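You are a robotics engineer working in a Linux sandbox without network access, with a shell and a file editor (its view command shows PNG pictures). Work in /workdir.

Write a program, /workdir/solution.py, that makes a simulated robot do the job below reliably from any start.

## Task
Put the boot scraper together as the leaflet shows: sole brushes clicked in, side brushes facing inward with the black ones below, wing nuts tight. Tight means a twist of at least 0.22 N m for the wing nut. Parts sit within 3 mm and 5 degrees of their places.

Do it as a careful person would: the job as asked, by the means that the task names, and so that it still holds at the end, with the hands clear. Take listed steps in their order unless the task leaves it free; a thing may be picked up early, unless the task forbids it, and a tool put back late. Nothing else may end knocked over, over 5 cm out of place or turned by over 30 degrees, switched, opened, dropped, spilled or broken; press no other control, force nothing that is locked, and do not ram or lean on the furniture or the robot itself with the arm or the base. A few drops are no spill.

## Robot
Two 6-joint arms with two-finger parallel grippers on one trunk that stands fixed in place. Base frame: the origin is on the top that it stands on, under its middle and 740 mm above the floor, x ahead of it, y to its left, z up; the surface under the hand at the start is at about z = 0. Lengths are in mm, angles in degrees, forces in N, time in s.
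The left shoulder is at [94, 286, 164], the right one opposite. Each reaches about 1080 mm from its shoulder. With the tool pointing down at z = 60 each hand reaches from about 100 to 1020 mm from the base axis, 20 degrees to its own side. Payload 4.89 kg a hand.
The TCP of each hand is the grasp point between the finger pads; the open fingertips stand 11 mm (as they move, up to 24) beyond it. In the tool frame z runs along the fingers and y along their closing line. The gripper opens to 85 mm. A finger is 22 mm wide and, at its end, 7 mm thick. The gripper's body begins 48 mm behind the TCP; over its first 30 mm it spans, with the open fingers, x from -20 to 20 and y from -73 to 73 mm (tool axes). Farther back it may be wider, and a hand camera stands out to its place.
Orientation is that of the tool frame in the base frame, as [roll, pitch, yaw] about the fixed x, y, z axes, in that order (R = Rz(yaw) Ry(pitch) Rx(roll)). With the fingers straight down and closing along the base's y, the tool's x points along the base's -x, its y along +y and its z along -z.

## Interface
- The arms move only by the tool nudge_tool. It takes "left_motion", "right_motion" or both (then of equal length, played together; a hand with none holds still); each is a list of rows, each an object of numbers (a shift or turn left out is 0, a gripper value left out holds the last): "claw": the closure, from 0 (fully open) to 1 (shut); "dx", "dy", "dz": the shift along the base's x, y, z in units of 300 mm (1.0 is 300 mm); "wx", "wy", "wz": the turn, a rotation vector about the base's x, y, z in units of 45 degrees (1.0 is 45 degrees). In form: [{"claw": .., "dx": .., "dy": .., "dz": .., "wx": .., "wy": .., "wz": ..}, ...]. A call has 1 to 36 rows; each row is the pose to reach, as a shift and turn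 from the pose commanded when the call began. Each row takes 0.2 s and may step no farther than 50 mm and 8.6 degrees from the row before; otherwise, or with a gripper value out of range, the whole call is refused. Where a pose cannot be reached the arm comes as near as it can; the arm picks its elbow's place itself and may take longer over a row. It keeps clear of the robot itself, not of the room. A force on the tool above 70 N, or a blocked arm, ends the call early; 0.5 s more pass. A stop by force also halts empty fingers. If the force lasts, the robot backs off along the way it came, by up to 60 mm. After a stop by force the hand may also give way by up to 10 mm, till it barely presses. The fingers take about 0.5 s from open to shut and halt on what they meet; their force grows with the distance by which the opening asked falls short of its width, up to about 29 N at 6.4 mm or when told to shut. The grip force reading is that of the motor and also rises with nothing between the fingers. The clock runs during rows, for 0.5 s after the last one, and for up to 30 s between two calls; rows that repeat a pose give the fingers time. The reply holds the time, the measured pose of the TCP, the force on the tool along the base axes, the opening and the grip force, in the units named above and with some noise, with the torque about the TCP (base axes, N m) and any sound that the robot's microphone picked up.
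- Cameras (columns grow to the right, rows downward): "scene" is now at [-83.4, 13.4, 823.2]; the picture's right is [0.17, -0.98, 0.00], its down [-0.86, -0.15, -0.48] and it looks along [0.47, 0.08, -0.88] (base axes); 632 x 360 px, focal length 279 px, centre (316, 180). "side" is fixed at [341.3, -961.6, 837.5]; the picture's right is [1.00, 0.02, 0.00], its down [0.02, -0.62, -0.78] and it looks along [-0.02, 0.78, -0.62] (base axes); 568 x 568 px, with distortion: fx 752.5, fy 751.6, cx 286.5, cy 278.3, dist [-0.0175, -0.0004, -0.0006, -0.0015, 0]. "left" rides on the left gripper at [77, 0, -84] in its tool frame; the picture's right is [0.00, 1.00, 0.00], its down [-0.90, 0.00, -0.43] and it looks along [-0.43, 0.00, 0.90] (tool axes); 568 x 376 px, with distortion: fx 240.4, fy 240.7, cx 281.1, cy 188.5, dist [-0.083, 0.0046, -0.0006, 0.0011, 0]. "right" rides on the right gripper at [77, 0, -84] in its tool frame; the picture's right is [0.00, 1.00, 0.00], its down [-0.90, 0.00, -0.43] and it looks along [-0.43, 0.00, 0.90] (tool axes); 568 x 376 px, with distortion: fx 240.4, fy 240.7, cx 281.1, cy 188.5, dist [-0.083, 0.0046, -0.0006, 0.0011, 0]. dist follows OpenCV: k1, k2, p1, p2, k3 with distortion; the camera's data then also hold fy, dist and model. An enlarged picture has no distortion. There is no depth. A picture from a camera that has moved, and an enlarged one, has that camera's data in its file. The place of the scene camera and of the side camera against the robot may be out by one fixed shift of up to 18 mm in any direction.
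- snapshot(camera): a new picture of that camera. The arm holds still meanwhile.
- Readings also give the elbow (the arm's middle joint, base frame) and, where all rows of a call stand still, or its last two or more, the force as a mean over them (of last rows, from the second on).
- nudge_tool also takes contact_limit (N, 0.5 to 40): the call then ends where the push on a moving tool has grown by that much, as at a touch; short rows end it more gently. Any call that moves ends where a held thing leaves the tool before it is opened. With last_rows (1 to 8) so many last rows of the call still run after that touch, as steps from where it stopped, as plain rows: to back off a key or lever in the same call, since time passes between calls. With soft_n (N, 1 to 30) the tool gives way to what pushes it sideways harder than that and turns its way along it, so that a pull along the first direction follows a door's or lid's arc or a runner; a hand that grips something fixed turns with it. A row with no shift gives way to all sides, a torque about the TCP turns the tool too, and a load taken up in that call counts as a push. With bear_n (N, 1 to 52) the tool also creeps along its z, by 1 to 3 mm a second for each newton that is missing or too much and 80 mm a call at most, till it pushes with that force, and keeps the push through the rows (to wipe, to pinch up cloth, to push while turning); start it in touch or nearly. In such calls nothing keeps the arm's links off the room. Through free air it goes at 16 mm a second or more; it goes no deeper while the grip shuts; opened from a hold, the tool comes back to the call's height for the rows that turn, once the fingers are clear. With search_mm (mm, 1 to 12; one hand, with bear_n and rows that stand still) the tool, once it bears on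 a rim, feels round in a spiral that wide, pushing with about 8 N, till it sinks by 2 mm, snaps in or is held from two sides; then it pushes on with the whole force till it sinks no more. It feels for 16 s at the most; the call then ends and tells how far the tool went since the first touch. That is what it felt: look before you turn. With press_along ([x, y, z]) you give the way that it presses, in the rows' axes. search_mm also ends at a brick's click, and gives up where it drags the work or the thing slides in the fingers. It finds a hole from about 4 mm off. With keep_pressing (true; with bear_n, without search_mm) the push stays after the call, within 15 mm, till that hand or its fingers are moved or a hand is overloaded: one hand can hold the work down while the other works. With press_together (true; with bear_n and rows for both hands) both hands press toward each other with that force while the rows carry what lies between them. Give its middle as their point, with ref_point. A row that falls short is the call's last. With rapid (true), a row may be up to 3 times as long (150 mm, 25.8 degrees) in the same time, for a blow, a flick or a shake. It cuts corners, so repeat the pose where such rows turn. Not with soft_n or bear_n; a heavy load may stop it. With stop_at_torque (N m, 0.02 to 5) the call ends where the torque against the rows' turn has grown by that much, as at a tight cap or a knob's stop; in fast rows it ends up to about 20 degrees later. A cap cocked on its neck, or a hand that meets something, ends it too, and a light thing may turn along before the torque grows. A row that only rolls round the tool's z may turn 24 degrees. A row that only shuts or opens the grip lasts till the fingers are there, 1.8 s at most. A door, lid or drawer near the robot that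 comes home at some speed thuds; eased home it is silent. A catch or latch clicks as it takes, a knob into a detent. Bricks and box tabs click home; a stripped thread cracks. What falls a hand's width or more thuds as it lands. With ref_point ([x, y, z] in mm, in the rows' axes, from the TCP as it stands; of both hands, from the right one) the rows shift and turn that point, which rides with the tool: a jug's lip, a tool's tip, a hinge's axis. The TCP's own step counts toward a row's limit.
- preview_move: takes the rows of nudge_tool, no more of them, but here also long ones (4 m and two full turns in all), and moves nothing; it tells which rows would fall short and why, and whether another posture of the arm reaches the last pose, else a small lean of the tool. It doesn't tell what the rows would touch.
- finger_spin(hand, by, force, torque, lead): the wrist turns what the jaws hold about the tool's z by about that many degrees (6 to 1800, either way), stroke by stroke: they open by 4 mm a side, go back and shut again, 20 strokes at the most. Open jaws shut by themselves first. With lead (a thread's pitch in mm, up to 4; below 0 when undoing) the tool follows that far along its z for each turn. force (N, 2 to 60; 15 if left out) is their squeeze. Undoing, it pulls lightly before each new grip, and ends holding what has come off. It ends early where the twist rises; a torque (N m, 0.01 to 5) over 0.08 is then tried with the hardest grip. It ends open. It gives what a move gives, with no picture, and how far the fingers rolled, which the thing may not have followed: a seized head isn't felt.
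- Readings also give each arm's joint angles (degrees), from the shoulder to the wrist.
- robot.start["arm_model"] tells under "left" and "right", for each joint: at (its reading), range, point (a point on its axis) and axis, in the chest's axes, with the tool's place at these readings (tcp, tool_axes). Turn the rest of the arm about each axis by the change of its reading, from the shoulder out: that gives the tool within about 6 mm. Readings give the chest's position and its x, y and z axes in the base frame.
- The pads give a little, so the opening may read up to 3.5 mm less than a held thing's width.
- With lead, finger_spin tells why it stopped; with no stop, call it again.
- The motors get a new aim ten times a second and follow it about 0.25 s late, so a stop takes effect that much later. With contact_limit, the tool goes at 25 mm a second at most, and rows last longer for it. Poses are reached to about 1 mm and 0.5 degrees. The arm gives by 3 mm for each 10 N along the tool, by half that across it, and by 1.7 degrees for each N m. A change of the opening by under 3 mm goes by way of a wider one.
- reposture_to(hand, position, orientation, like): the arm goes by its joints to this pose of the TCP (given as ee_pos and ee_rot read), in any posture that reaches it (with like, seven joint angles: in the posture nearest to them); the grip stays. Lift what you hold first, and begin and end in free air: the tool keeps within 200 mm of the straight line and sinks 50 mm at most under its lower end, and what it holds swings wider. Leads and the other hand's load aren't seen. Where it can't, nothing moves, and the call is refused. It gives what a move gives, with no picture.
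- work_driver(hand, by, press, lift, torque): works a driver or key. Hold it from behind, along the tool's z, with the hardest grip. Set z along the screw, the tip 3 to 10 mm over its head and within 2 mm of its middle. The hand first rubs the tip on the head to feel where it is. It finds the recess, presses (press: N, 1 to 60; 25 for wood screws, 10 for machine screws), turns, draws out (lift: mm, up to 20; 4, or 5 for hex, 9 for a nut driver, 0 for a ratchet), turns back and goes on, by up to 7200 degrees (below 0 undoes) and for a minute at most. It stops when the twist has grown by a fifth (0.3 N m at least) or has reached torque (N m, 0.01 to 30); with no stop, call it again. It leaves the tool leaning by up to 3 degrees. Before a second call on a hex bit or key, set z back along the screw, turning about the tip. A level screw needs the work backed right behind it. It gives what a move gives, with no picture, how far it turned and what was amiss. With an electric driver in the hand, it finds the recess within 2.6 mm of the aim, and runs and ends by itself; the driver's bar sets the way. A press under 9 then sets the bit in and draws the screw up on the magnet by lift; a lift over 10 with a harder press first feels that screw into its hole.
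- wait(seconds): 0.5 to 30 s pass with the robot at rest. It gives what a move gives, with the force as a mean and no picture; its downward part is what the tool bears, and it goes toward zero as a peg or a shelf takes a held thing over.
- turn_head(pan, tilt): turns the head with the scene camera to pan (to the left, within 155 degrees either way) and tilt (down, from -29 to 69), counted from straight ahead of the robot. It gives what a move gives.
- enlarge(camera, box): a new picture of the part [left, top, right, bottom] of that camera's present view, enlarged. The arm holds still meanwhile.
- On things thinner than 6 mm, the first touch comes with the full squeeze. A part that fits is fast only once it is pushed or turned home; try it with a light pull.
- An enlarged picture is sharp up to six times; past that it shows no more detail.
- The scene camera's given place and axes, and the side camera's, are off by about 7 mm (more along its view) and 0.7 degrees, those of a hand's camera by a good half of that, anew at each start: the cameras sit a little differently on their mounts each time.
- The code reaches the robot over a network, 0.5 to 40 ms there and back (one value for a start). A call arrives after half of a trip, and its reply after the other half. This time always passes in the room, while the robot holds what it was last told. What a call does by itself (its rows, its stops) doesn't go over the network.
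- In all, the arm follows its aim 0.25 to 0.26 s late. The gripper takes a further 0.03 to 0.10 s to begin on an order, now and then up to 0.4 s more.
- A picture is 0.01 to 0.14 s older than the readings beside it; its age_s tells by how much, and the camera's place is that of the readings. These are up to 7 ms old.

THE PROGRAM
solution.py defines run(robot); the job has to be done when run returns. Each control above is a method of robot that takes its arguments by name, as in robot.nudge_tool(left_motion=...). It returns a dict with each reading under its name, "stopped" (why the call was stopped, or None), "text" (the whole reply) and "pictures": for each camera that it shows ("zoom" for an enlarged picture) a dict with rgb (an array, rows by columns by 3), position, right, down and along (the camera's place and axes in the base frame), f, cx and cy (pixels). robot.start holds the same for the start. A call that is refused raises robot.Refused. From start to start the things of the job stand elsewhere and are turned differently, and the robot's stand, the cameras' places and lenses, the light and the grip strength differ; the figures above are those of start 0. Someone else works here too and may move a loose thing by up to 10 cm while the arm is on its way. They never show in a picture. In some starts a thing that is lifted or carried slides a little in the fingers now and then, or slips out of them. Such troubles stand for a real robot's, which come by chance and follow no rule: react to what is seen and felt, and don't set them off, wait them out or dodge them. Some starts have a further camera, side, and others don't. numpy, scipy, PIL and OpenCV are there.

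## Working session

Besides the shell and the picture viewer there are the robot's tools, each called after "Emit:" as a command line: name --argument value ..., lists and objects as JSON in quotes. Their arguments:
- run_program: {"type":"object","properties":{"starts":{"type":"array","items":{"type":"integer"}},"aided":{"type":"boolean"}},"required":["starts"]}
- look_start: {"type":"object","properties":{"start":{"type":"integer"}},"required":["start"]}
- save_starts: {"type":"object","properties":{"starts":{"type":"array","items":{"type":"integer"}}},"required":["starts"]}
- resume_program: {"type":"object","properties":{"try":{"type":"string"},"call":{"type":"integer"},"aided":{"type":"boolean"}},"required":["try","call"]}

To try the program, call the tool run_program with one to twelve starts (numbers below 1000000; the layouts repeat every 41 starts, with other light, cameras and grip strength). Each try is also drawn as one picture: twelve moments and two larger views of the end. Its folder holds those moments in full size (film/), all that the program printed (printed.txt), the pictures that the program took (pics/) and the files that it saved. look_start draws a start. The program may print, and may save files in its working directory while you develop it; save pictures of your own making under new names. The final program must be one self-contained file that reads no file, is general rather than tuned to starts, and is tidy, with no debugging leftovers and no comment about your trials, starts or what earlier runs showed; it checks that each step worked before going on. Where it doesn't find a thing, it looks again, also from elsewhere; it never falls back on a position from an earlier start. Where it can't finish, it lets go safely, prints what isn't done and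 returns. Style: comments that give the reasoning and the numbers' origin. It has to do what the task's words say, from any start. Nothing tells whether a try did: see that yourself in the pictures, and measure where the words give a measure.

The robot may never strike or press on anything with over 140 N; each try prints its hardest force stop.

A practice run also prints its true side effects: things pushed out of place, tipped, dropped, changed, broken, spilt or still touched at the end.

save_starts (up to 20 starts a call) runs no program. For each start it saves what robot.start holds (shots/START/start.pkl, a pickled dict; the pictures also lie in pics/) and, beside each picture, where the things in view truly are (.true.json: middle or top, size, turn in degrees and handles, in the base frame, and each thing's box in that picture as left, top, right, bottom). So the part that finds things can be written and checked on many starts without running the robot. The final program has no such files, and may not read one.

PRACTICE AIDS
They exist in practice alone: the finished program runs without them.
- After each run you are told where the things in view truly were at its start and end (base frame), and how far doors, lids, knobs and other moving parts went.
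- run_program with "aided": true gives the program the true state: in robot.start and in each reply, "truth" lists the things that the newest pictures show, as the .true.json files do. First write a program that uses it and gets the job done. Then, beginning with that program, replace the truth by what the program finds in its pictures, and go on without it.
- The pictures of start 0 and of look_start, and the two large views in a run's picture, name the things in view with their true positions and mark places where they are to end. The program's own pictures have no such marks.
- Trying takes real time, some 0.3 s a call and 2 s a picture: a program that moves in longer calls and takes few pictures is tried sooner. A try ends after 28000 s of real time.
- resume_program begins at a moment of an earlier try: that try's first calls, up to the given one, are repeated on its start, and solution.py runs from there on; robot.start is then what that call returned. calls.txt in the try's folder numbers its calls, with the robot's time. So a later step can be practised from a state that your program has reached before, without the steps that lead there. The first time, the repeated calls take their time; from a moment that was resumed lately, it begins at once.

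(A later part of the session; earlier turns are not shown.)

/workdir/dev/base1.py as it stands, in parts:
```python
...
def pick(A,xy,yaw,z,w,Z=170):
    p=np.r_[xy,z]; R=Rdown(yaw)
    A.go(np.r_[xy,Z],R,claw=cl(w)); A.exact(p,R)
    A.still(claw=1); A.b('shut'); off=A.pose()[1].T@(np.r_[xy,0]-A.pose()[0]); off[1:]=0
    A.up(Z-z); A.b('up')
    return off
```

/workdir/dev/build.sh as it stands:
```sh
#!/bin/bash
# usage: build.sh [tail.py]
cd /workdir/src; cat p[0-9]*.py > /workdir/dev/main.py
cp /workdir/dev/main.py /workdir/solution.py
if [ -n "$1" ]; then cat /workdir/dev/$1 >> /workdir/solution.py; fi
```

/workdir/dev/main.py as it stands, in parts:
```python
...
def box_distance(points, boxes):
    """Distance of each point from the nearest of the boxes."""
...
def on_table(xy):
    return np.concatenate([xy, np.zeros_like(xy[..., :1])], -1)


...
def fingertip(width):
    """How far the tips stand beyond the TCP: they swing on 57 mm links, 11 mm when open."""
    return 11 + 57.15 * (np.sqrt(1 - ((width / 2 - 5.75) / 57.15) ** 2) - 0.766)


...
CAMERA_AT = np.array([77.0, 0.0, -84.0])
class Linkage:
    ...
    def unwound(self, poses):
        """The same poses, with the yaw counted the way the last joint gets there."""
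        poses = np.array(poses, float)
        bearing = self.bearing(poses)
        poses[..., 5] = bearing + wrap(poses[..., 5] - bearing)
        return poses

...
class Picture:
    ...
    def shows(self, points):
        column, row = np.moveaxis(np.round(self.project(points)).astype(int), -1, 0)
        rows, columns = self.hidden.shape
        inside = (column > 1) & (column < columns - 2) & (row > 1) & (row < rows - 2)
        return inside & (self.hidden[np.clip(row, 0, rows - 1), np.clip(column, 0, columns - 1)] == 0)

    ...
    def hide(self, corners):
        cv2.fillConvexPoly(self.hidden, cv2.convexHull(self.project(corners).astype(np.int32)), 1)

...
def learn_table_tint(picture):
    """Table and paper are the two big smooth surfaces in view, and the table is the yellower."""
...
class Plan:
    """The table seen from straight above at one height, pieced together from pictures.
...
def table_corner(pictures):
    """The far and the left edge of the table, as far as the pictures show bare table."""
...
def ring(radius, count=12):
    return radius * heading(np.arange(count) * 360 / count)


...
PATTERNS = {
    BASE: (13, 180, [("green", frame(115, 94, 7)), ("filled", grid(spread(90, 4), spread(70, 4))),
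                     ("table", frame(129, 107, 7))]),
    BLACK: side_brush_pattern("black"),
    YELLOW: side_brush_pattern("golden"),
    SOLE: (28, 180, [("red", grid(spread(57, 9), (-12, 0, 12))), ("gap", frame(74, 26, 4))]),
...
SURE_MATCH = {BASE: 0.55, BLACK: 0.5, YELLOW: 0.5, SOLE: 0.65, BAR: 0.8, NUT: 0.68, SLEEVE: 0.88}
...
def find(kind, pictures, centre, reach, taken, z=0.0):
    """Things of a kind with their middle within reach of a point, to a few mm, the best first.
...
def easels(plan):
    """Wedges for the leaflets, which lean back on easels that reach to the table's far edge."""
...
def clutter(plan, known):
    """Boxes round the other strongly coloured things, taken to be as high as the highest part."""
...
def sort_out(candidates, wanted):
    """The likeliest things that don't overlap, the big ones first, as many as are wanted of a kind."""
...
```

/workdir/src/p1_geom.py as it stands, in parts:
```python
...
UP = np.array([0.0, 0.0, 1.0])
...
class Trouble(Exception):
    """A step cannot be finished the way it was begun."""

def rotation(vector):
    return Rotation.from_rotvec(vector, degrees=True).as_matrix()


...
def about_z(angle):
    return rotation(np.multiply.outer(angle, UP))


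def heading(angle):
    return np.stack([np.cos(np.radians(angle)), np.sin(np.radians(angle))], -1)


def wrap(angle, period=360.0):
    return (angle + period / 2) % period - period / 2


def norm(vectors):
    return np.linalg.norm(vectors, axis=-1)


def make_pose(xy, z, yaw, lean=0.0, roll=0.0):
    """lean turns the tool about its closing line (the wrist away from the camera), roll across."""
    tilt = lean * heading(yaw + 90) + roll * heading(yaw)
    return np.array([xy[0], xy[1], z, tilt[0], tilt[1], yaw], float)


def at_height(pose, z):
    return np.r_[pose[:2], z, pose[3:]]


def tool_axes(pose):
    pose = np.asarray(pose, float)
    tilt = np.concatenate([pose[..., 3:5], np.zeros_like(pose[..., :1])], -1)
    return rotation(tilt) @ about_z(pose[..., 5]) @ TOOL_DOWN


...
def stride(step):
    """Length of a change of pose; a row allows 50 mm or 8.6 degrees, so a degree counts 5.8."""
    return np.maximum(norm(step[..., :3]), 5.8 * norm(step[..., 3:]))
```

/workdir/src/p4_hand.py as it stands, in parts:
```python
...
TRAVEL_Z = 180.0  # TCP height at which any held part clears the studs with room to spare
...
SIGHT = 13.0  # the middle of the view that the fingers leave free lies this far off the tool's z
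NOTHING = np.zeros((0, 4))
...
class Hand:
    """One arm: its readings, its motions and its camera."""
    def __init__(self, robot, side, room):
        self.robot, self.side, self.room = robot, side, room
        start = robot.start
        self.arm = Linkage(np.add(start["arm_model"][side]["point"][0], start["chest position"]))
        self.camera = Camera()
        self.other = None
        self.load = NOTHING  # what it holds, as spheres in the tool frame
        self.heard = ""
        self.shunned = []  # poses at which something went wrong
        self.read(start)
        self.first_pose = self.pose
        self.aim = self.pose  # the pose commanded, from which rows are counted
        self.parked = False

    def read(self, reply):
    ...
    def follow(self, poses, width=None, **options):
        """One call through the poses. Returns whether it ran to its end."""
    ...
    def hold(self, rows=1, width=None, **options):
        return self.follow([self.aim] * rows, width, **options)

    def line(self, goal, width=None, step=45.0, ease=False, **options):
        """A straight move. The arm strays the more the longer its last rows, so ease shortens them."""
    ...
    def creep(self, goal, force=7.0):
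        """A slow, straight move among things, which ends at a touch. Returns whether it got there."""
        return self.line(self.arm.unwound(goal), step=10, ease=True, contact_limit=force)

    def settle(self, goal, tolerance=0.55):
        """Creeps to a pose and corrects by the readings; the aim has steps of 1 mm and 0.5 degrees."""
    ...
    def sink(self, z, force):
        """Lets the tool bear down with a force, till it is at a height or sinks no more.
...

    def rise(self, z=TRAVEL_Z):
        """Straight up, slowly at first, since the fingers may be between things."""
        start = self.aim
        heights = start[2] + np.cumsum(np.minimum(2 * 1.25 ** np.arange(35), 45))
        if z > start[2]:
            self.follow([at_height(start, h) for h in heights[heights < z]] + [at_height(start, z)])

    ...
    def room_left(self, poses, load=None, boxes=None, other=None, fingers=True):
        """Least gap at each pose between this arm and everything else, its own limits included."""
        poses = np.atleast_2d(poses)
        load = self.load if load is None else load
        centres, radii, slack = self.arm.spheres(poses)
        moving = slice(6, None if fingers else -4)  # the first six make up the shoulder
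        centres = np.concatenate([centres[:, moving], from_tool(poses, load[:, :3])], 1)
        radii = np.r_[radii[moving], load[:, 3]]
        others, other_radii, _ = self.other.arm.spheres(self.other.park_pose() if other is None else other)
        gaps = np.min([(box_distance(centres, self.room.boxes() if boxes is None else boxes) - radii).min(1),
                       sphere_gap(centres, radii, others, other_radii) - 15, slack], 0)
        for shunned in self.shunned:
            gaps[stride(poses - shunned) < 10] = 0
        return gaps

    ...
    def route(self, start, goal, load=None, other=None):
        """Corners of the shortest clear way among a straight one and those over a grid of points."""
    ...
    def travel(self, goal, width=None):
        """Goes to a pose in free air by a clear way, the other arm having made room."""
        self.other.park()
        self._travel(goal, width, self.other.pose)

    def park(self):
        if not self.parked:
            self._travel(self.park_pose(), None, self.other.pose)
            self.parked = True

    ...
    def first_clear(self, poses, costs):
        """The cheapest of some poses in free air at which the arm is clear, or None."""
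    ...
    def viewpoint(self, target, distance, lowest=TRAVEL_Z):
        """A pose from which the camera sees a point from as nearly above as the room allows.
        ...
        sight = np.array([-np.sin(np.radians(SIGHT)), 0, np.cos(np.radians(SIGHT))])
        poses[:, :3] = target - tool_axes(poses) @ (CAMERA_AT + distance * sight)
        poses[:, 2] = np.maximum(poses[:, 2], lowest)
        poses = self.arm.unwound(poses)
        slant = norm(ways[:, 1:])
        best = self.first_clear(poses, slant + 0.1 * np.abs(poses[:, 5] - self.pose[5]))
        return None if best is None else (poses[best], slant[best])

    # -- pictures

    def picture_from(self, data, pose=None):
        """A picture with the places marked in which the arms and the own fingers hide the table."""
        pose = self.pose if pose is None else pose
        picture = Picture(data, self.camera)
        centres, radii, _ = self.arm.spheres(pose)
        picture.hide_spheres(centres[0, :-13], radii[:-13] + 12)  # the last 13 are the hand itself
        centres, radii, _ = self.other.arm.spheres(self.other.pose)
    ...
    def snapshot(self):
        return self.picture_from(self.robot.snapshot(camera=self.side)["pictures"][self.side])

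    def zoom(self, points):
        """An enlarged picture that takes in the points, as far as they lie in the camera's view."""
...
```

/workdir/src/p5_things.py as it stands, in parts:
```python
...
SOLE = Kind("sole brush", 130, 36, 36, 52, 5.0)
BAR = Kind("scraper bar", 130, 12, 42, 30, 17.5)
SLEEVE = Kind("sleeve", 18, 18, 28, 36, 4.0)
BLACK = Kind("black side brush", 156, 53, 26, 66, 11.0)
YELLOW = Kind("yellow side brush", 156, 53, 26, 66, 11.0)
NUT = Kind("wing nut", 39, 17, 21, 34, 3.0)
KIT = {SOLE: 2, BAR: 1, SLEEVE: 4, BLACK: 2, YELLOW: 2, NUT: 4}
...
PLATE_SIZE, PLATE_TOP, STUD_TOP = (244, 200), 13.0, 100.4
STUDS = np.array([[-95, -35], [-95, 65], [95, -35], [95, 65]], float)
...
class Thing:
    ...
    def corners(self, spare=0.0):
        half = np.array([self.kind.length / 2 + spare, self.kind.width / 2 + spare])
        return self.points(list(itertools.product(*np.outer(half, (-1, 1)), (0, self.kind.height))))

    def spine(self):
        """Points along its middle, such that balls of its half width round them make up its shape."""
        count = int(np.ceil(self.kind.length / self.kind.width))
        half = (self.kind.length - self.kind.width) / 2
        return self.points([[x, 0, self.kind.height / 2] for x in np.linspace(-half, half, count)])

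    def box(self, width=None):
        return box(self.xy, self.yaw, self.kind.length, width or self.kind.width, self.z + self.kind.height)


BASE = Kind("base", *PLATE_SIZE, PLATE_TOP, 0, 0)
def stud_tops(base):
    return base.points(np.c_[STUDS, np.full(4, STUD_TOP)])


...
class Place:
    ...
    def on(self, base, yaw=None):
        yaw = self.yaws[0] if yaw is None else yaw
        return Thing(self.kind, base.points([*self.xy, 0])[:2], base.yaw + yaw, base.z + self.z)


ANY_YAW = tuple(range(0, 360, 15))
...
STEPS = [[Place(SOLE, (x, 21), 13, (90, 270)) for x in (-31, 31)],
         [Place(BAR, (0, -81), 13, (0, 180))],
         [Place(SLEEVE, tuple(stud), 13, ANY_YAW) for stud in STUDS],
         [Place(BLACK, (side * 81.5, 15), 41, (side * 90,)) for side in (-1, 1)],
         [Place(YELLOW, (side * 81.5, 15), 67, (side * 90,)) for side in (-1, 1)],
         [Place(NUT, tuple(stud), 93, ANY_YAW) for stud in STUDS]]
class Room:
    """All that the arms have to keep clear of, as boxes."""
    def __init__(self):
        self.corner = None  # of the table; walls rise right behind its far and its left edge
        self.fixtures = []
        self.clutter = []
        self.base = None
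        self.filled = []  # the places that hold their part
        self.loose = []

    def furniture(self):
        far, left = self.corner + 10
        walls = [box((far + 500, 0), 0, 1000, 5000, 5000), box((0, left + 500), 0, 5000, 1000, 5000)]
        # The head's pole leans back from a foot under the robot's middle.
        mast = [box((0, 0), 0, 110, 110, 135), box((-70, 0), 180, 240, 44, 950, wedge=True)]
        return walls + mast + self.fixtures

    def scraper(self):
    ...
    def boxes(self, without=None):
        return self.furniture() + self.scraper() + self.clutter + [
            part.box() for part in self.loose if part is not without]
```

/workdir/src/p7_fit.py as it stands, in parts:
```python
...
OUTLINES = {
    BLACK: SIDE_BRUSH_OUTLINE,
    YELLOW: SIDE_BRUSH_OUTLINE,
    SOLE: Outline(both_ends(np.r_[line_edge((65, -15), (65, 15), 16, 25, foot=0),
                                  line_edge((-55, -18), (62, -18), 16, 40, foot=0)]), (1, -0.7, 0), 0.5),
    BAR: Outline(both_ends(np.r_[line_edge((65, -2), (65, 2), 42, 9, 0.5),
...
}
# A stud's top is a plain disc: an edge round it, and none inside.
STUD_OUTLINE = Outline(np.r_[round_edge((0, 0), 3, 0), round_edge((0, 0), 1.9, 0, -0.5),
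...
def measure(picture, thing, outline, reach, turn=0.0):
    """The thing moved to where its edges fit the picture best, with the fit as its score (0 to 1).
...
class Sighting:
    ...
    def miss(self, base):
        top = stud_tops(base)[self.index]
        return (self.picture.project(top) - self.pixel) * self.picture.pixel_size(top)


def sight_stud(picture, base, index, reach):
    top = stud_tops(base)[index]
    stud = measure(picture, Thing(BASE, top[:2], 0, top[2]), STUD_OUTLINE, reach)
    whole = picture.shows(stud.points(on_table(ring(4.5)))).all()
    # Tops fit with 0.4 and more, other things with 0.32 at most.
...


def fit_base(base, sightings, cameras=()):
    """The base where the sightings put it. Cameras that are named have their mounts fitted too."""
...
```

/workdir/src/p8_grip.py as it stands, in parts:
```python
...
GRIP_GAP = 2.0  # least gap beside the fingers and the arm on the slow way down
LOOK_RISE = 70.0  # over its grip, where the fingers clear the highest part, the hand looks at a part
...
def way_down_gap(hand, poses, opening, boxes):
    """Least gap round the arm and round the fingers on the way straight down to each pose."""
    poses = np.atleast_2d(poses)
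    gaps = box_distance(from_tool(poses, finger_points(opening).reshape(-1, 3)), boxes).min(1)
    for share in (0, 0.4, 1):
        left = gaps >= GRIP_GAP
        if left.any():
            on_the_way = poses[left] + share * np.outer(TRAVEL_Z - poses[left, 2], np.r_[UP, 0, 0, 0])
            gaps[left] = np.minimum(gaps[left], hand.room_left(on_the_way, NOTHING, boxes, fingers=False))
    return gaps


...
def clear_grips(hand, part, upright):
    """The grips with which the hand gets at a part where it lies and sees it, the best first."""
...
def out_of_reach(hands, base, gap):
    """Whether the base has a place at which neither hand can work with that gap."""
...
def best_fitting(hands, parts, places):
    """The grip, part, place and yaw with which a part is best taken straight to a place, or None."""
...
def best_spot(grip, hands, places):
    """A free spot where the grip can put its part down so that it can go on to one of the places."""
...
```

```bash
cd /workdir/src; python - <<'EOF'
import re
s=open('p4_hand.py').read()
s=s.replace('''        self.load = NOTHING  # what it holds, as spheres in the tool frame
''','''        self.grip = None  # on the part that it carries
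''')
s=s.replace('''        load = self.load if load is None else load
''','''        if load is None:
            load = NOTHING if self.grip is None else self.grip.load()
''')
s=s.replace('''    def rise(self, z=TRAVEL_Z):''','''    def tug(self):
        """Whether what is in the fingers stays where it is under a light pull."""
        return not self.follow([self.pose + lift(0.5 * i) for i in range(1, 11)], contact_limit=2.5)

    def let_go(self):
        self.grip = None
        self.hold(1, min(self.width + 8, 85))

    def rise(self, z=TRAVEL_Z):''')
open('p4_hand.py','w').write(s)
s=open('p1_geom.py').read()
s=s.replace('''def tool_axes(pose):''','''def lift(height):
    """The change of a pose that raises it."""
    return np.r_[height * UP, 0, 0, 0]


def tool_axes(pose):''')
open('p1_geom.py','w').write(s)
s=open('p5_things.py').read()
s=s.replace('''        self.loose = []

''','''        self.loose = []
        self.let_downs = []  # things that were not what or where they seemed

''')
open('p5_things.py','w').write(s)
s=open('p8_grip.py').read()
s=s.replace("poses[left] + share * np.outer(TRAVEL_Z - poses[left, 2], np.r_[UP, 0, 0, 0])","poses[left] + np.outer(TRAVEL_Z - poses[left, 2], lift(share))")
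open('p8_grip.py','w').write(s)
EOF
cat > p90_look.py <<'EOF'

# ---------------------------------------------------------------- looking round

# Points to look down at, as x and the distance from the table's left edge; together they cover
# all of the table that the arms sweep over. Each look takes in a circle of this radius.
STATIONS = [(520, 170), (520, 430), (225, 430), (225, 170), (225, 690), (520, 690), (520, 950), (225, 950)]
LOOK_RADIUS = 235.0


def look_down(hands, xy):
    """A wide and an enlarged picture of the table round a point, or none if no hand gets there."""
    target = np.r_[xy, 20.0]
    left_first = xy[1] > hands[0].room.corner[1] - 560
    for hand in hands if left_first else hands[::-1]:
        found = hand.viewpoint(target, 400, 300)
        if found is not None and hand.route(hand.aim, found[0]):
            hand.travel(found[0])
            return [hand.snapshot(), hand.zoom(target + on_table(ring(190, 18)))]
    return []


def looks(hands, points):
    """Looks down at one point after the other, and yields each point with its pictures."""
    for xy in points:
        pictures = look_down(hands, xy)
        if pictures:
            yield xy, pictures


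def stations(room, shift=(0, 0)):
    return [np.add((x, room.corner[1] - beside), shift) for x, beside in STATIONS]


def map_table(room, views):
    """Takes the table's corner and the easels from the views, and returns the table's plan."""
    pictures = [picture for _, pair in views for picture in pair]
    room.corner = table_corner(pictures)
    plan = Plan(pictures, (90, room.corner[1] - 1250), room.corner - 8, 0, 3.0)
    room.fixtures = easels(plan)
    return plan


def note_base(room, views, reach=LOOK_RADIUS):
    """Takes the base from the first view that surely shows it, else from the best. Tells if any did."""
    found = []
    for xy, pictures in views:
        found += find(BASE, pictures, xy, reach, room.furniture())
        if any(base.score > SURE_MATCH[BASE] for base in found):
            break
    if found:
        base = max(found, key=lambda base: base.score)
        before = room.base or base
        room.base = replace(base, yaw=before.yaw + wrap(base.yaw - before.yaw, 180))
    return bool(found)


def note_parts(room, xy, pictures):
    """Brings the list of loose parts up to date with a view."""
    seen = [part for kind in KIT for part in find(kind, pictures, xy, LOOK_RADIUS, room.furniture() + room.scraper())]
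    for part in seen:
        part.score *= 0.7 ** sum(other.kind is part.kind and norm(other.xy - part.xy) < 12 for other in room.let_downs)
    for part in room.loose:  # one that ought to show and does not gives way to the next that is found
        if norm(part.xy - xy) < 150 and pictures[0].shows(part.corners()).all():
            part.score *= 1 if any(norm(other.xy - part.xy) < 12 for other in seen) else 0.6
    wanted = {kind: count - sum(place.kind is kind for place in room.filled) for kind, count in KIT.items()}
    room.loose = sort_out(seen + room.loose, wanted)
    sure = [part.xy for part in room.loose if part.score > SURE_MATCH[part.kind]]
    room.clutter = [shape for shape in room.clutter if not sure or box_distance(on_table(np.array(sure)), [shape]).min() > 0]


def stud_views(hand):
    """Takes the hand to four poses of unlike yaw, lean and height over the base."""
    base = hand.room.base
    for yaw, lean, z in ((-100, 0, 200), (-30, 25, 200), (30, -10, 260), (100, 13, 190)):
        # So far from the base's middle the hand has the studs' tops in the middle of its view.
        aside = CAMERA_AT[0] - (z - CAMERA_AT[2] - STUD_TOP) * np.tan(np.radians(SIGHT - lean))
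        changes = np.array(list(itertools.product((0, -20, 20), (0, 50, 100), (0, 60), range(0, 360, 60))))
        poses = hand.arm.unwound([make_pose(base.xy + aside * heading(yaw + turn) + shift * heading(way),
                                            z + higher, yaw + turn, lean) for turn, shift, higher, way in changes])
        best = hand.first_clear(poses, np.abs(changes[:, :3]).sum(1))
        if best is not None and hand.route(hand.aim, poses[best]):
            hand.travel(poses[best])
            yield


def stud_pictures(hand):
    """An enlarged picture of each stud whose top is bare and in view, by its index."""
    room = hand.room
    view, pictures = hand.view(hand.pose), {}
    if hand.grip is not None:
        view.hide(hand.grip.part(hand.pose).corners(3))
    capped = [place.xy for place in room.filled if place.kind is NUT]
    for index, top in enumerate(stud_tops(room.base)):
        if tuple(STUDS[index]) not in capped and view.shows(top + on_table(ring(6))).all():
            pictures[index] = hand.zoom([top])
    return pictures


def calibrate(hands):
    """Finds from the studs how the cameras sit and which way round the base lies. Tells if all fits."""
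    room, zooms = hands[0].room, []
    for hand in hands[::-1]:
        hand.camera.mount = np.zeros(6)
        for _ in stud_views(hand):
            # The base as this very view shows it tells best where the studs are in the pictures.
            note_base(room, [(room.base.xy, [hand.snapshot()])], 130)
            zooms += [(picture, room.base, index) for index, picture in stud_pictures(hand).items()]
    # The studs stand 15 mm off the plate's middle, so they show only for the right way round.
    ways = [[sighting for picture, base, index in zooms
             for sighting in sight_stud(picture, replace(base, yaw=base.yaw + turn), 3 - index if turn else index, 12)]
            for turn in (0, 180)]
    turned = len(ways[1]) > len(ways[0])
    sightings = ways[turned]
    if len(sightings) < 12:
        return False
    room.base = fit_base(replace(room.base, yaw=room.base.yaw + 180 * turned), sightings, [hand.camera for hand in hands])
    fitting = [sighting.picture.camera for sighting in sightings if norm(sighting.miss(room.base)) < 0.6]
    return len(fitting) > 0.8 * len(sightings) and all(fitting.count(hand.camera) >= 7 for hand in hands)


def survey(hands):
    room = hands[0].room
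    first = [hand.picture_from(hand.robot.start["pictures"][hand.side]) for hand in hands]
    for picture in first:
        learn_table_tint(picture)
    room.corner = table_corner(first)
    for shift in ((0, 0), (40, -50), (-40, 50)):
        views = list(looks(hands, stations(room, shift)))
        map_table(room, views)
        if note_base(room, views) and (calibrate(hands) or calibrate(hands)):
            break
    else:
        raise Trouble("the base and its studs were not found")
    plan = map_table(room, views)  # once more, now that the cameras are known
    for view in views:
        note_parts(room, *view)
    room.clutter = clutter(plan, room.boxes())


def search(hands, kind, near=None):
    """Looks until all loose parts of a kind are known: round a point first, then everywhere."""
    room = hands[0].room
    points = [] if near is None else [near, *(near + ring(120, 3))]
    points += stations(room, 50 * heading(110 * len(room.let_downs)))
    missing = KIT[kind] - sum(place.kind is kind for place in room.filled)
    for view in looks(hands, points):
        note_parts(room, *view)
        if sum(part.kind is kind and part.score > 0.8 * SURE_MATCH[kind] for part in room.loose) >= missing:
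            return


def locate_base(hand):
    """Measures the base anew from where the hand is; it is loose, and pressing on it can shift it."""
    room = hand.room
    for reach in (4, 10, 10):
        pictures = stud_pictures(hand)
        sightings = [sighting for index, picture in pictures.items() for sighting in sight_stud(picture, room.base, index, reach)]
        for count in range(len(sightings), min(len(pictures), 2) - 1, -1) if pictures else ():
            for some in itertools.combinations(sightings, count):
                base = fit_base(room.base, some)
                if max(norm(sighting.miss(base)) for sighting in some) < 0.7:
                    room.base = base
                    return
        note_base(room, [(room.base.xy, [hand.snapshot()])], 130)
    raise BaseLost("the studs are not where they were")


def inspect(hand, part):
    """A part measured from close by. Its yaw stays near the old one if it looks the same both ways."""
    kind, room = part.kind, hand.room
    picture = hand.zoom(part.corners(24))
    found = find(kind, [picture], part.xy, 14, room.furniture())
    if found:
        period = PATTERNS[kind][1]
        seen = replace(found[0], yaw=part.yaw + (wrap(found[0].yaw - part.yaw, period) if period else 0))
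        seen = measure(picture, seen, OUTLINES[kind], (12, 4) if kind in (BLACK, YELLOW) else 4, TURN_REACH[kind])
        if seen.score > LEAST_FIT[kind]:
            return replace(seen, score=1.0)
    raise PartLost(f"the {kind.name} is not where it was", part)
EOF
cat > p91_handle.py <<'EOF'

# ---------------------------------------------------------------- handling parts

def pick_up(grip, part):
    hand, room = grip.hand, grip.hand.room
    hand.travel(at_height(grip.pose(part), TRAVEL_Z), grip.opening)
    if not hand.creep(grip.pose(part) + lift(LOOK_RISE)):
        raise PartLost(f"something is in the way over the {part.kind.name}", part)
    seen = inspect(hand, part)
    room.loose = [seen if other is part else other for other in room.loose]
    pose = grip.pose(seen)
    if way_down_gap(hand, pose, grip.opening, room.boxes(without=seen))[0] <= 0:
        raise Trouble(f"the {part.kind.name} needs another grip")
    try:
        hand.settle(pose + lift(part.kind.height + 4), 1.0)
        hand.settle(pose)
        hand.hold(1, 0)
        if abs(hand.width - grip.width) > 4:
            raise Trouble(f"the fingers did not close on the {part.kind.name}")
    except Trouble as trouble:
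        hand.shunned.append(pose)
        raise PartLost(str(trouble), seen) from trouble
    room.loose = [other for other in room.loose if other is not seen]
    # The pads centre the part and line it up; only its place along them is left to chance.
    along = (hand.pose - pose)[:2] @ heading(seen.yaw + grip.local[5]) * heading(grip.local[5])
    error = np.r_[along, hand.pose[2] - pose[2], 0, 0, 0]
    hand.grip = replace(grip, local=grip.level + error, width=hand.width)
    hand.first_seen = seen_in_hand(hand) if not grip.local[3:5].any() else None
    hand.rise()


def seen_in_hand(hand):
    """Where the carried part shows, against where it is taken to be: along, across, turn and fit."""
    part = hand.grip.part(hand.pose)
    seen = measure(hand.zoom(part.corners(8)), part, OUTLINES[part.kind], (5, 3), TURN_REACH[part.kind])
    return np.r_[(seen.xy - part.xy) @ about_z(hand.pose[5])[:2, :2], seen.yaw - part.yaw, seen.score]


def check_held(hand):
    if hand.width < hand.grip.width - 5:
        raise Trouble(f"the {hand.grip.kind.name} has slipped out of the fingers")


def put_down(hand, places=None):
    """Puts the carried part on the table, where it can be taken up well for one of the places."""
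    room = hand.room
    for _ in range(3):
        spot = best_spot(hand.grip, (hand, hand.other), places) or best_spot(hand.grip, (hand, hand.other), None)
        if spot is None:
            break
        pose = hand.grip.pose(spot)
        hand.travel(at_height(pose, TRAVEL_Z))
        if hand.creep(pose + lift(15), 4):
            hand.follow([pose + lift(height) for height in np.arange(14, -6, -1)], contact_limit=3)
        check_held(hand)
        if hand.pose[2] < pose[2] + 14:
            spot = hand.grip.part(hand.pose)
            hand.let_go()
            hand.rise()
            room.loose.append(replace(spot, z=0.0, score=1.0))
            return
        room.clutter.append(spot.box())
        hand.rise()
    raise Trouble(f"there is no room to put the {hand.grip.kind.name} down")


def set_aside(hands, parts, places=None):
    """Moves the part that is easiest to get at to a better spot. Tells if any could be got at."""
    picks = [(grip, part) for part in parts for hand in hands for grip in clear_grips(hand, part, upright=False)[:1]]
    if picks:
        grip, part = min(picks, key=lambda pick: pick[0].cost)
        pick_up(grip, part)
        put_down(grip.hand, places)
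    return bool(picks)


def pull_base(hands):
    """Pulls the base by a stud, as little as will do, if the arms cannot work at all its places."""
    room = hands[0].room
    base = room.base
    for distance, stud in itertools.product((20, 32, 45, 70, 100), STUDS):
        # A pull straight away from the middle does not turn the base.
        goal = replace(base, xy=base.points([*(distance * stud / norm(stud)), 0])[:2])
        if box_distance(goal.corners(), room.furniture() + room.clutter).min() > 3 and not out_of_reach(hands, goal, 8):
            break
    else:
        raise Trouble("there is no place for the base at which the arms can work")
    swept = [replace(base, xy=xy).box() for xy in np.linspace(base.xy, goal.xy, 4)]
    in_the_way = [part for part in room.loose if box_distance(on_table(part.spine()[:, :2]), swept).min() < part.kind.width / 2 + 5]
    if in_the_way:
        room.clutter += swept
        try:
            if not set_aside(hands, in_the_way):
                raise Trouble("a part that cannot be got at lies in the way of the base")
        finally:
            room.clutter = [shape for shape in room.clutter if shape not in swept]
        return

    # Half way up the stud the fingertips are above the soles, and the palm is above the stud's top.
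    stack = [place.z + place.kind.height for place in room.filled if place.kind in (SLEEVE, BLACK, YELLOW)]
    z = max([50] + stack) + 2 + fingertip(8)
    ways = [(min(way_down_gap(hand, hand.arm.unwound([make_pose(at.points([*stud, 0]), z, yaw) for at in (base, goal)]),
                              30, room.furniture())), hand, yaw) for hand in hands for yaw in ANY_YAW]
    gap, hand, yaw = max(ways, key=lambda way: way[0])
    if gap < GRIP_GAP:
        raise Trouble("the base cannot be got at")
    hand.travel(make_pose(base.points([*stud, 0]), TRAVEL_Z, yaw), 30)
    locate_base(hand)
    if norm(room.base.xy - base.xy) < 5:
        pose = hand.arm.unwound(make_pose(room.base.points([*stud, 0]), z, yaw))
        hand.settle(at_height(pose, STUD_TOP + 30), 1.0)
        hand.settle(pose)
        hand.hold(1, 0)
        start = hand.pose
        hand.line(start + np.r_[goal.xy - base.xy, 0, 0, 0, 0], step=4, ease=True, contact_limit=25)
        hand.hold(1, 30)
        room.base = replace(room.base, xy=room.base.xy + (hand.pose - start)[:2])
        hand.rise()
        locate_base(hand)


# ---------------------------------------------------------------- fitting parts

# Height of a part's underside just before it meets the base: fences 19, slots 33, studs 100.4.
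ENTRY = {SOLE: 23.0, BAR: 36.0, **dict.fromkeys((SLEEVE, BLACK, YELLOW, NUT), STUD_TOP + 3)}
PITCH = 1.25  # of the M8 studs
TIGHT = 0.38  # N m; 0.22 is asked, a reading strays by 0.05, and the thread bears 0.9


def line_up(hand, place, yaw):
    """Takes the carried part to just above its place, and returns the pose at which it is home."""
    room = hand.room
    over = at_height(hand.grip.pose(place.on(room.base, yaw)), TRAVEL_Z)
    if place.kind in (BLACK, YELLOW):  # it would hide its own studs
        shares = np.array([1, 0.8, 0.6, 0.4, -0.6, -1])
        poses = over + np.outer(shares, np.r_[room.base.points([0, place.xy[1], 0])[:2] - over[:2], 0, 0, 0, 0])
        over = poses[hand.first_clear(poses, np.arange(len(poses))) or 0]
    hand.travel(over)
    check_held(hand)
    locate_base(hand)
    home = hand.grip.pose(place.on(room.base, yaw))
    if way_down_gap(hand, home, place.kind.opening, room.furniture())[0] <= 0:
        raise Trouble("the base has moved out of this hand's reach")
    if stride(at_height(home, TRAVEL_Z) - hand.aim) > 10:
        hand.travel(at_height(home, TRAVEL_Z))
    entry = home + lift(ENTRY[place.kind] - place.z)
    hand.settle(entry + lift(6), 1.0)
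    check_held(hand)
    change = seen_in_hand(hand) - hand.first_seen
    if np.abs(change[:2]).max() > 1.0:
        raise Trouble(f"the {place.kind.name} has slid in the fingers")
    hand.settle(entry)
    return home


def click_in(hand, home):
    """A sole brush snaps in under 8 N, or under 16 N if its ramps have to guide it."""
    hand.heard = ""
    for force in (2, 5, 10, 16):
        hand.hold(6, bear_n=force)
        if force >= 10 and "snap" in hand.heard:
            break
    if hand.pose[2] > home[2] + 2 or not hand.tug():
        return False
    hand.hold(4, bear_n=5)
    return "pop" not in hand.heard


def start_nut(hand, home):
    """Sets the nut on the stud's tip and gives it half a turn, which takes up the thread."""
    hand.hold(10, bear_n=2.5)
    nut = hand.grip.part(hand.pose)
    if nut.z > STUD_TOP + 0.3:
        return False
    hand.follow([hand.grip.pose(replace(nut, yaw=nut.yaw - 22.5 * i)) for i in range(1, 9)], bear_n=3, stop_at_torque=0.3)
    return hand.tug()


def tighten(hand, first):
    """Turns the started nut down in strokes of half a turn, each from the pose first, until it is tight."""
    for stroke in range(1, 19):
        start = first - lift(stroke * PITCH / 2)

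        def turned(angle):
            return start - np.r_[0, 0, angle / 360 * PITCH, 0, 0, angle]

        hand.hold(1, 50)  # wider than the wings
        hand.follow(np.linspace(hand.aim, start, 9)[1:])
        hand.settle(start)
        hand.hold(1, 0)
        if abs(hand.width - NUT.width) > 6:
            raise Trouble("the wing nut is not between the fingers")
        hand.follow([turned(22.5 * i) for i in range(1, 9)], stop_at_torque=0.2)
        if hand.reply["stopped"]:
            twists = [0, 0]
            for angle in np.arange(start[5] - hand.pose[5] + 5, 180, 5):
                hand.follow([turned(angle)] * 4)
                twists.append(hand.moment[2])
                if np.mean(twists[-2:]) > TIGHT:
                    if stroke < 7:  # it has 6.5 mm to go, which is ten strokes
                        raise Trouble("the wing nut binds before it is down")
                    return
    raise Trouble("the wing nut does not get tight")


def fit(hand, place, yaw):
    room, kind = hand.room, place.kind
    home = line_up(hand, place, yaw)
    entry = hand.aim
    if kind is SOLE:
        done = click_in(hand, home)
    elif kind is NUT:
        done = start_nut(hand, home)
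    else:
        # A sleeve is let go 6 mm early, since the palm would come down on the stud.
        end = home[2] + 6 * (kind is SLEEVE)
        hand.sink(entry[2] - 8, 2)
        done = hand.pose[2] < entry[2] - 6 and hand.sink(end, 4) < 2
    check_held(hand)
    if not done:
        raise Trouble(f"the {kind.name} did not go home")
    if kind is NUT:
        nut = hand.grip.part(hand.pose)
        first = make_pose(nut.xy, STUD_TOP - 0.9 + hand.grip.local[2], entry[5])
        hand.grip = None
        tighten(hand, first)
        hand.hold(1, 50)
    else:
        hand.let_go()
    room.filled.append(place)
    hand.rise()
EOF
cat > p92_job.py <<'EOF'

# ---------------------------------------------------------------- the job

def advance(hands, places):
    """Fits a part at one of the places, or does what has to be done before that."""
    room, kind = hands[0].room, places[0].kind
    parts = [part for part in room.loose if part.kind is kind]
    if out_of_reach(hands, room.base, 4):
        pull_base(hands)
    elif not parts:
        search(hands, kind)
    elif way := best_fitting(hands, parts, places):
        grip, part, place, yaw = way
        pick_up(grip, part)
        fit(grip.hand, place, yaw)
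    elif not set_aside(hands, parts, places):
        neighbours = [other for other in room.loose for part in parts
                      if other.kind is not kind and box_distance(other.spine(), [part.box()]).min() < 70]
        if not set_aside(hands, neighbours):
            raise PartLost(f"no {kind.name} can be got at", parts[0])


def recover(hands, trouble):
    """Gets both hands empty and into free air, and looks for what has gone astray."""
    room = hands[0].room
    lost = getattr(trouble, "part", None)
    for hand in hands:
        if hand.grip is not None and hand.width < hand.grip.width - 5:
            lost, hand.grip = hand.grip.part(hand.pose), None
        if hand.grip is None and hand.aim[2] < TRAVEL_Z - 5:
            hand.let_go()
        hand.rise()
        if hand.grip is not None:
            put_down(hand)
    if isinstance(trouble, BaseLost):
        note_base(room, looks(hands, [room.base.xy] + stations(room)))
    if lost is not None:
        room.loose = [part for part in room.loose if part is not lost]
        room.let_downs.append(lost)
        search(hands, lost.kind, lost.xy)


def assemble(hands):
    room, trouble = hands[0].room, None
    for places in STEPS:
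        for _ in range(10 + 5 * len(places)):
            empty = [place for place in places if place not in room.filled]
            if not empty:
                break
            try:
                if trouble is not None:
                    recover(hands, trouble)
                trouble = None
                advance(hands, empty)
            except Trouble as newest:
                print(f"{newest}; trying again")
                trouble = newest
        else:
            raise Trouble(f"too many tries for the {places[0].kind.name}")


def run(robot):
    room = Room()
    hands = left, right = Hand(robot, "left", room), Hand(robot, "right", room)
    left.other, right.other = right, left
    try:
        survey(hands)
        assemble(hands)
        print("The boot scraper is put together.")
    except Trouble as trouble:
        undone = [place.kind.name for place in itertools.chain(*STEPS) if place not in room.filled]
        print(f"Stopped: {trouble}. Not fitted: {', '.join(undone)}.")
    for hand in hands:
        hand.park()
EOF
python - <<'EOF'
s=open('p1_geom.py').read()
s=s.replace('''def rotation(vector):''','''class BaseLost(Trouble):
    pass


class PartLost(Trouble):
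    def __init__(self, message, part):
        super().__init__(message)
        self.part = part


def rotation(vector):''')
open('p1_geom.py','w').write(s)
s=open('p7_fit.py').read()
s=s.replace('''# A stud's top is''','''TURN_REACH = {BLACK: 3, YELLOW: 3, SOLE: 3, BAR: 3, SLEEVE: 0, NUT: 8}  # by how much find can be out
LEAST_FIT = {BLACK: 0.5, YELLOW: 0.5, SOLE: 0.25, BAR: 0.3, SLEEVE: 0.45, NUT: 0.3}  # 60 % of a usual fit
# A stud's top is''')
open('p7_fit.py','w').write(s)
EOF
cat ../runs/016_start3/calls.txt | head -5; python - <<'EOF'
import pickle
d=pickle.load(open('/workdir/shots/0/start.pkl','rb')); print(d.keys())
EOF
```

```text
1 1.5 s nudge_tool
2 4.0 s nudge_tool
3 5.5 s nudge_tool
4 6.4 s nudge_tool
5 8.3 s nudge_tool
dict_keys(['stopped', 'text', 'time_s', 'left_ee_pos', 'left_ee_rot', 'left_wrist_force', 'left_moment', 'left_gripper_width', 'left_gripper_force', 'left_joint angles', 'left_elbow', 'right_ee_pos', 'right_ee_rot', 'right_wrist_force', 'right_moment', 'right_gripper_width', 'right_gripper_force', 'right_joint angles', 'right_elbow', 'chest position', 'chest axes', 'head pan, tilt', 'pictures', 'arm_model'])
```

```bash
cd /workdir/dev; cat > tail_log.py <<'EOF'

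import pickle, time, traceback
np.set_printoptions(precision=1,suppress=True,linewidth=200)
OUT=open('log.txt','w',buffering=1); CALLS=open('all.txt','w',buffering=1)
NAMES={'sole brush':SOLE,'scraper bar':BAR,'spacer sleeve':SLEEVE,'stiff side brush':BLACK,'soft side brush':YELLOW,'wing nut':NUT,'scraper base':BASE}
G=dict(n=0,t=0,truth=[],pics=[],tag='',real=time.time())
def say(*a):
    s='%4d %5.0f '%(G['n'],G['t'])+' '.join(('%.2f'%x if isinstance(x,(float,np.floating)) else str(x)) for x in a); print(s,file=OUT); print(s,file=CALLS)
class Spy:
    def __init__(s,robot): s.r=robot; s.start=robot.start; s.Refused=robot.Refused
    def __getattr__(s,n):
        def f(**k):
            r=getattr(s.r,n)(**k); G['n']+=1; G['t']=r.get('time_s',G['t'])
            if n in('snapshot','enlarge'): G['truth']=r.get('truth',[])
            if n=='nudge_tool':
                side='left' if 'left_motion' in k else 'right'; rows=k[side+'_motion']
                heard=[l for l in r['text'].splitlines() if l.startswith('heard')]
                print('   %d %.1f %s r%d'%(G['n'],G['t'],side[0],len(rows)),{a:b for a,b in k.items() if 'motion' not in a} or '',r[side+'_ee_pos'],r[side+'_ee_rot'],'F',r[side+'_wrist_force'],'M',r[side+'_moment'],'w',r[side+'_gripper_width'],(r['stopped'] or '')[:110],heard or '',file=CALLS)
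                if heard or (r['stopped'] and not re.search('torque grew|touch|push',r['stopped'])): say('   !',heard,r['stopped'])
            return r
        return f
import re
def true(kind,xy):
    c=[t for t in G['truth'] if NAMES.get(t['name']) is kind]
    if not c: return None
    t=min(c,key=lambda t:norm(np.array(t['centre'][:2])-xy))
    return np.array(t['centre'],float),t['yaw']-(90 if kind in (SOLE,BLACK,YELLOW) else 0),t.get('tilt',0)
def off(thing,yaw):
    t=true(thing.kind,thing.xy)
    if t is None: return ''
    return 'true-est %s dz %.1f yaw %.1f tilt %s'%((t[0][:2]-thing.xy)@about_z(yaw)[:2,:2],t[0][2]-thing.z-(50 if thing.kind is BASE else thing.kind.height/2),0 if thing.kind is SLEEVE else wrap(t[1]-thing.yaw,180),t[2])
def pack(p,hand,tag,**k):
    return dict(tag=tag,n=G['n'],side=hand.side,pose=hand.pose,width=hand.width,img=cv2.imencode('.jpg',p.rgb,[cv2.IMWRITE_JPEG_QUALITY,97,cv2.IMWRITE_JPEG_SAMPLING_FACTOR,cv2.IMWRITE_JPEG_SAMPLING_FACTOR_444])[1],hidden=np.packbits(p.hidden),
      place=p.given_place,axes=p.given_axes,focal=p.focal,centre=p.centre,dist=p.distortion,mount=hand.camera.mount,tint=hand.camera.table_tint,truth=G['truth'],**k)
def flat(t): return None if t is None else (t.kind.name,t.xy,t.yaw,t.z)
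def _pic(name):
    old=getattr(Hand,name)
    def new(self,*a):
        p=old(self,*a); G['pics'].append(pack(p,self,G['tag'],how=name,base=flat(self.room.base),held=flat(self.grip and self.grip.part(self.pose)),arg=G.get('arg'),filled=len(self.room.filled))); return p
    setattr(Hand,name,new)
_pic('zoom'); _pic('snapshot')
def hook(name,before=None,after=None):
    old=globals()[name]
    def new(*a,**k):
        tag=G['tag']; G['tag']=name
        if before: before(*a,**k)
        try: r=old(*a,**k)
        except Trouble as e:
            if not getattr(e,'said',0): say('TROUBLE in',name,':',e); e.said=1
            raise
        finally: G['tag']=tag
        if after: after(r,*a,**k)
        return r
    globals()[name]=new
exec(open('/dev/null').read()) if False else None
hook('calibrate',after=lambda r,h:say('calibrate',r,h[0].room.base.xy,h[0].room.base.yaw,h[0].room.base.z,off(h[0].room.base,0)))
hook('survey',after=lambda r,h:say('survey',h[0].room.corner,len(h[0].room.clutter),[(p.kind.name[:4],*np.round(p.xy).astype(int).tolist(),round(p.score,2)) for p in h[0].room.loose]))
hook('look_down',before=lambda h,xy:G.update(arg=xy))
hook('search',before=lambda h,k,n=None:say('search',k.name,n),after=lambda r,h,k,n=None:say('  known',[(*np.round(p.xy).astype(int).tolist(),round(p.score,2)) for p in h[0].room.loose if p.kind is k]))
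hook('locate_base',before=lambda h:G.update(b=h.room.base),after=lambda r,h:say('  base',h.room.base.xy-G['b'].xy,h.room.base.yaw-G['b'].yaw,off(h.room.base,0)))
hook('inspect',before=lambda h,p:G.update(arg=flat(p)),after=lambda r,h,p:say('  inspect',r.xy-p.xy,r.yaw-p.yaw,off(r,h.pose[5])))
hook('seen_in_hand',after=lambda r,h:say('  in hand',np.array2string(r,precision=2),'w',h.width,off(h.grip.part(h.pose),h.pose[5])))
hook('pick_up',before=lambda g,p:say('PICK',g.hand.side,p.kind.name,p.xy,'local',g.local,'open',g.opening,'cost',g.cost))
hook('put_down',after=lambda r,h,p=None:say('PUT',h.room.loose[-1].xy))
hook('pull_base',before=lambda h:say('PULL',h[0].room.base.xy),after=lambda r,h:say('  pulled',h[0].room.base.xy))
hook('line_up'); hook('recover')
hook('click_in',after=lambda r,h,home:say('  click',r,h.pose[2]-home[2]))
hook('start_nut',after=lambda r,h,home:say('  start nut',r,h.pose[2]-home[2]))
hook('tighten',after=lambda r,h,f:say('  tight',(f[2]-h.pose[2])/.625,h.moment[2]))
hook('fit',after=lambda r,h,p,y:say('FITTED',p.kind.name,p.xy))
_run=run
def run(robot):
    try: _run(Spy(robot))
    except BaseException:
        say(traceback.format_exc()); raise
    finally:
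        say('END cpu',time.process_time(),'real',time.time()-G['real'],'pics',len(G['pics'])); pickle.dump(G['pics'],open('data.pkl','wb'))
EOF
sed -i "/^exec(open/d" tail_log.py; ./build.sh tail_log.py; python -m pyflakes main.py 2>/dev/null; python -c "import main"
```

```text
(no output)
```

Emit:
run_program --starts '[0]' --aided true

```text
start 0: the program ran to its end; ended at 1952 s after 1077 calls; force stops 0; side effects: bs spacer0 is still touched; picture: runs/017_start0/film.png
truly, at the start (base frame, mm): scraper base middle [263.0, 124.0, 50.0], turned -90.0 degrees; scraper bar middle [418.0, 242.0, 21.0], turned -94.0 degrees; stiff side brush middle [271.0, 364.0, 13.0], turned -34.0 degrees; soft side brush middle [521.0, 453.0, 13.0], turned 170.0 degrees; stiff side brush middle [297.0, -140.0, 13.0], turned 91.0 degrees; soft side brush middle [255.0, -59.0, 13.0], turned -86.0 degrees; spacer sleeve middle [456.0, 175.0, 14.0], turned 67.0 degrees; spacer sleeve middle [394.0, 345.0, 14.0], turned 56.0 degrees; spacer sleeve middle [420.0, -71.0, 14.0], turned 32.0 degrees; spacer sleeve middle [368.0, -279.0, 14.0], turned -115.0 degrees; sole brush middle [307.0, 525.0, 18.0], turned -136.0 degrees; sole brush middle [236.0, -225.0, 18.0], turned -79.0 degrees; wing nut middle [425.0, 405.0, 10.0], turned 134.0 degrees; wing nut middle [441.0, 511.0, 10.0], turned 24.0 degrees; wing nut middle [442.0, 101.0, 10.0], turned 128.0 degrees; wing nut middle [547.0, -215.0, 10.0], turned 149.0 degrees
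truly, at the end (base frame, mm): scraper base middle [271.0, 58.0, 50.0], turned -113.0 degrees; scraper bar middle [195.0, 89.0, 34.0], turned -113.0 degrees; stiff side brush middle [271.0, 364.0, 13.0], turned -34.0 degrees; soft side brush middle [521.0, 453.0, 13.0], turned 170.0 degrees; stiff side brush middle [291.0, -169.0, 13.0], turned 87.0 degrees; soft side brush middle [238.0, -93.0, 13.0], turned -110.0 degrees; spacer sleeve middle [311.0, -322.0, 603.0], turned 68.0 degrees; spacer sleeve middle [419.0, 29.0, 14.0], turned 127.0 degrees; spacer sleeve middle [366.0, 122.0, 27.0], turned 7.0 degrees; spacer sleeve middle [368.0, -279.0, 14.0], turned -115.0 degrees; sole brush middle [301.0, 79.0, 31.0], turned 67.0 degrees; sole brush middle [277.0, 22.0, 31.0], turned -112.0 degrees; wing nut middle [425.0, 405.0, 10.0], turned 134.0 degrees; wing nut middle [441.0, 511.0, 10.0], turned 24.0 degrees; wing nut middle [442.0, 101.0, 10.0], turned 128.0 degrees; wing nut middle [547.0, -215.0, 10.0], turned 149.0 degrees
the scraper bar did not go home; trying again
the sleeve did not go home; trying again
the sleeve did not go home; trying again
the sleeve has slipped out of the fingers; trying again
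the sleeve has slid in the fingers; trying again
the sleeve has slid in the fingers; trying again
the sleeve has slipped out of the fingers; trying again
the sleeve did not go home; trying again
the sleeve did not go home; trying again
the sleeve did not go home; trying again
the sleeve did not go home; trying again
the sleeve did not go home; trying again
the sleeve did not go home; trying again
the sleeve did not go home; trying again
the sleeve did not go home; trying again
the sleeve did not go home; trying again
the sleeve has slid in the fingers; trying again
the sleeve did not go home; trying again
the sleeve did not go home; trying again
the sleeve has slid in the fingers; trying again
the sleeve did not go home; trying again
the sleeve has slid in the fingers; trying again
the sleeve did not go home; trying again
the sleeve did not go home; trying again
the sleeve has slid in the fingers; trying again
the sleeve has slid in the fingers; trying again
the sleeve did not go home; trying again
the sleeve did not go home; trying again
the sleeve did not go home; trying again
the sleeve did not go home; trying again
the sleeve did not go home; trying again
Stopped: too many tries for the sleeve. Not fitted: sleeve, sleeve, sleeve, sleeve, black side brush, black side brush, yellow side brush, yellow side brush, wing nut, wing nut, wing nut, wing nut.
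```

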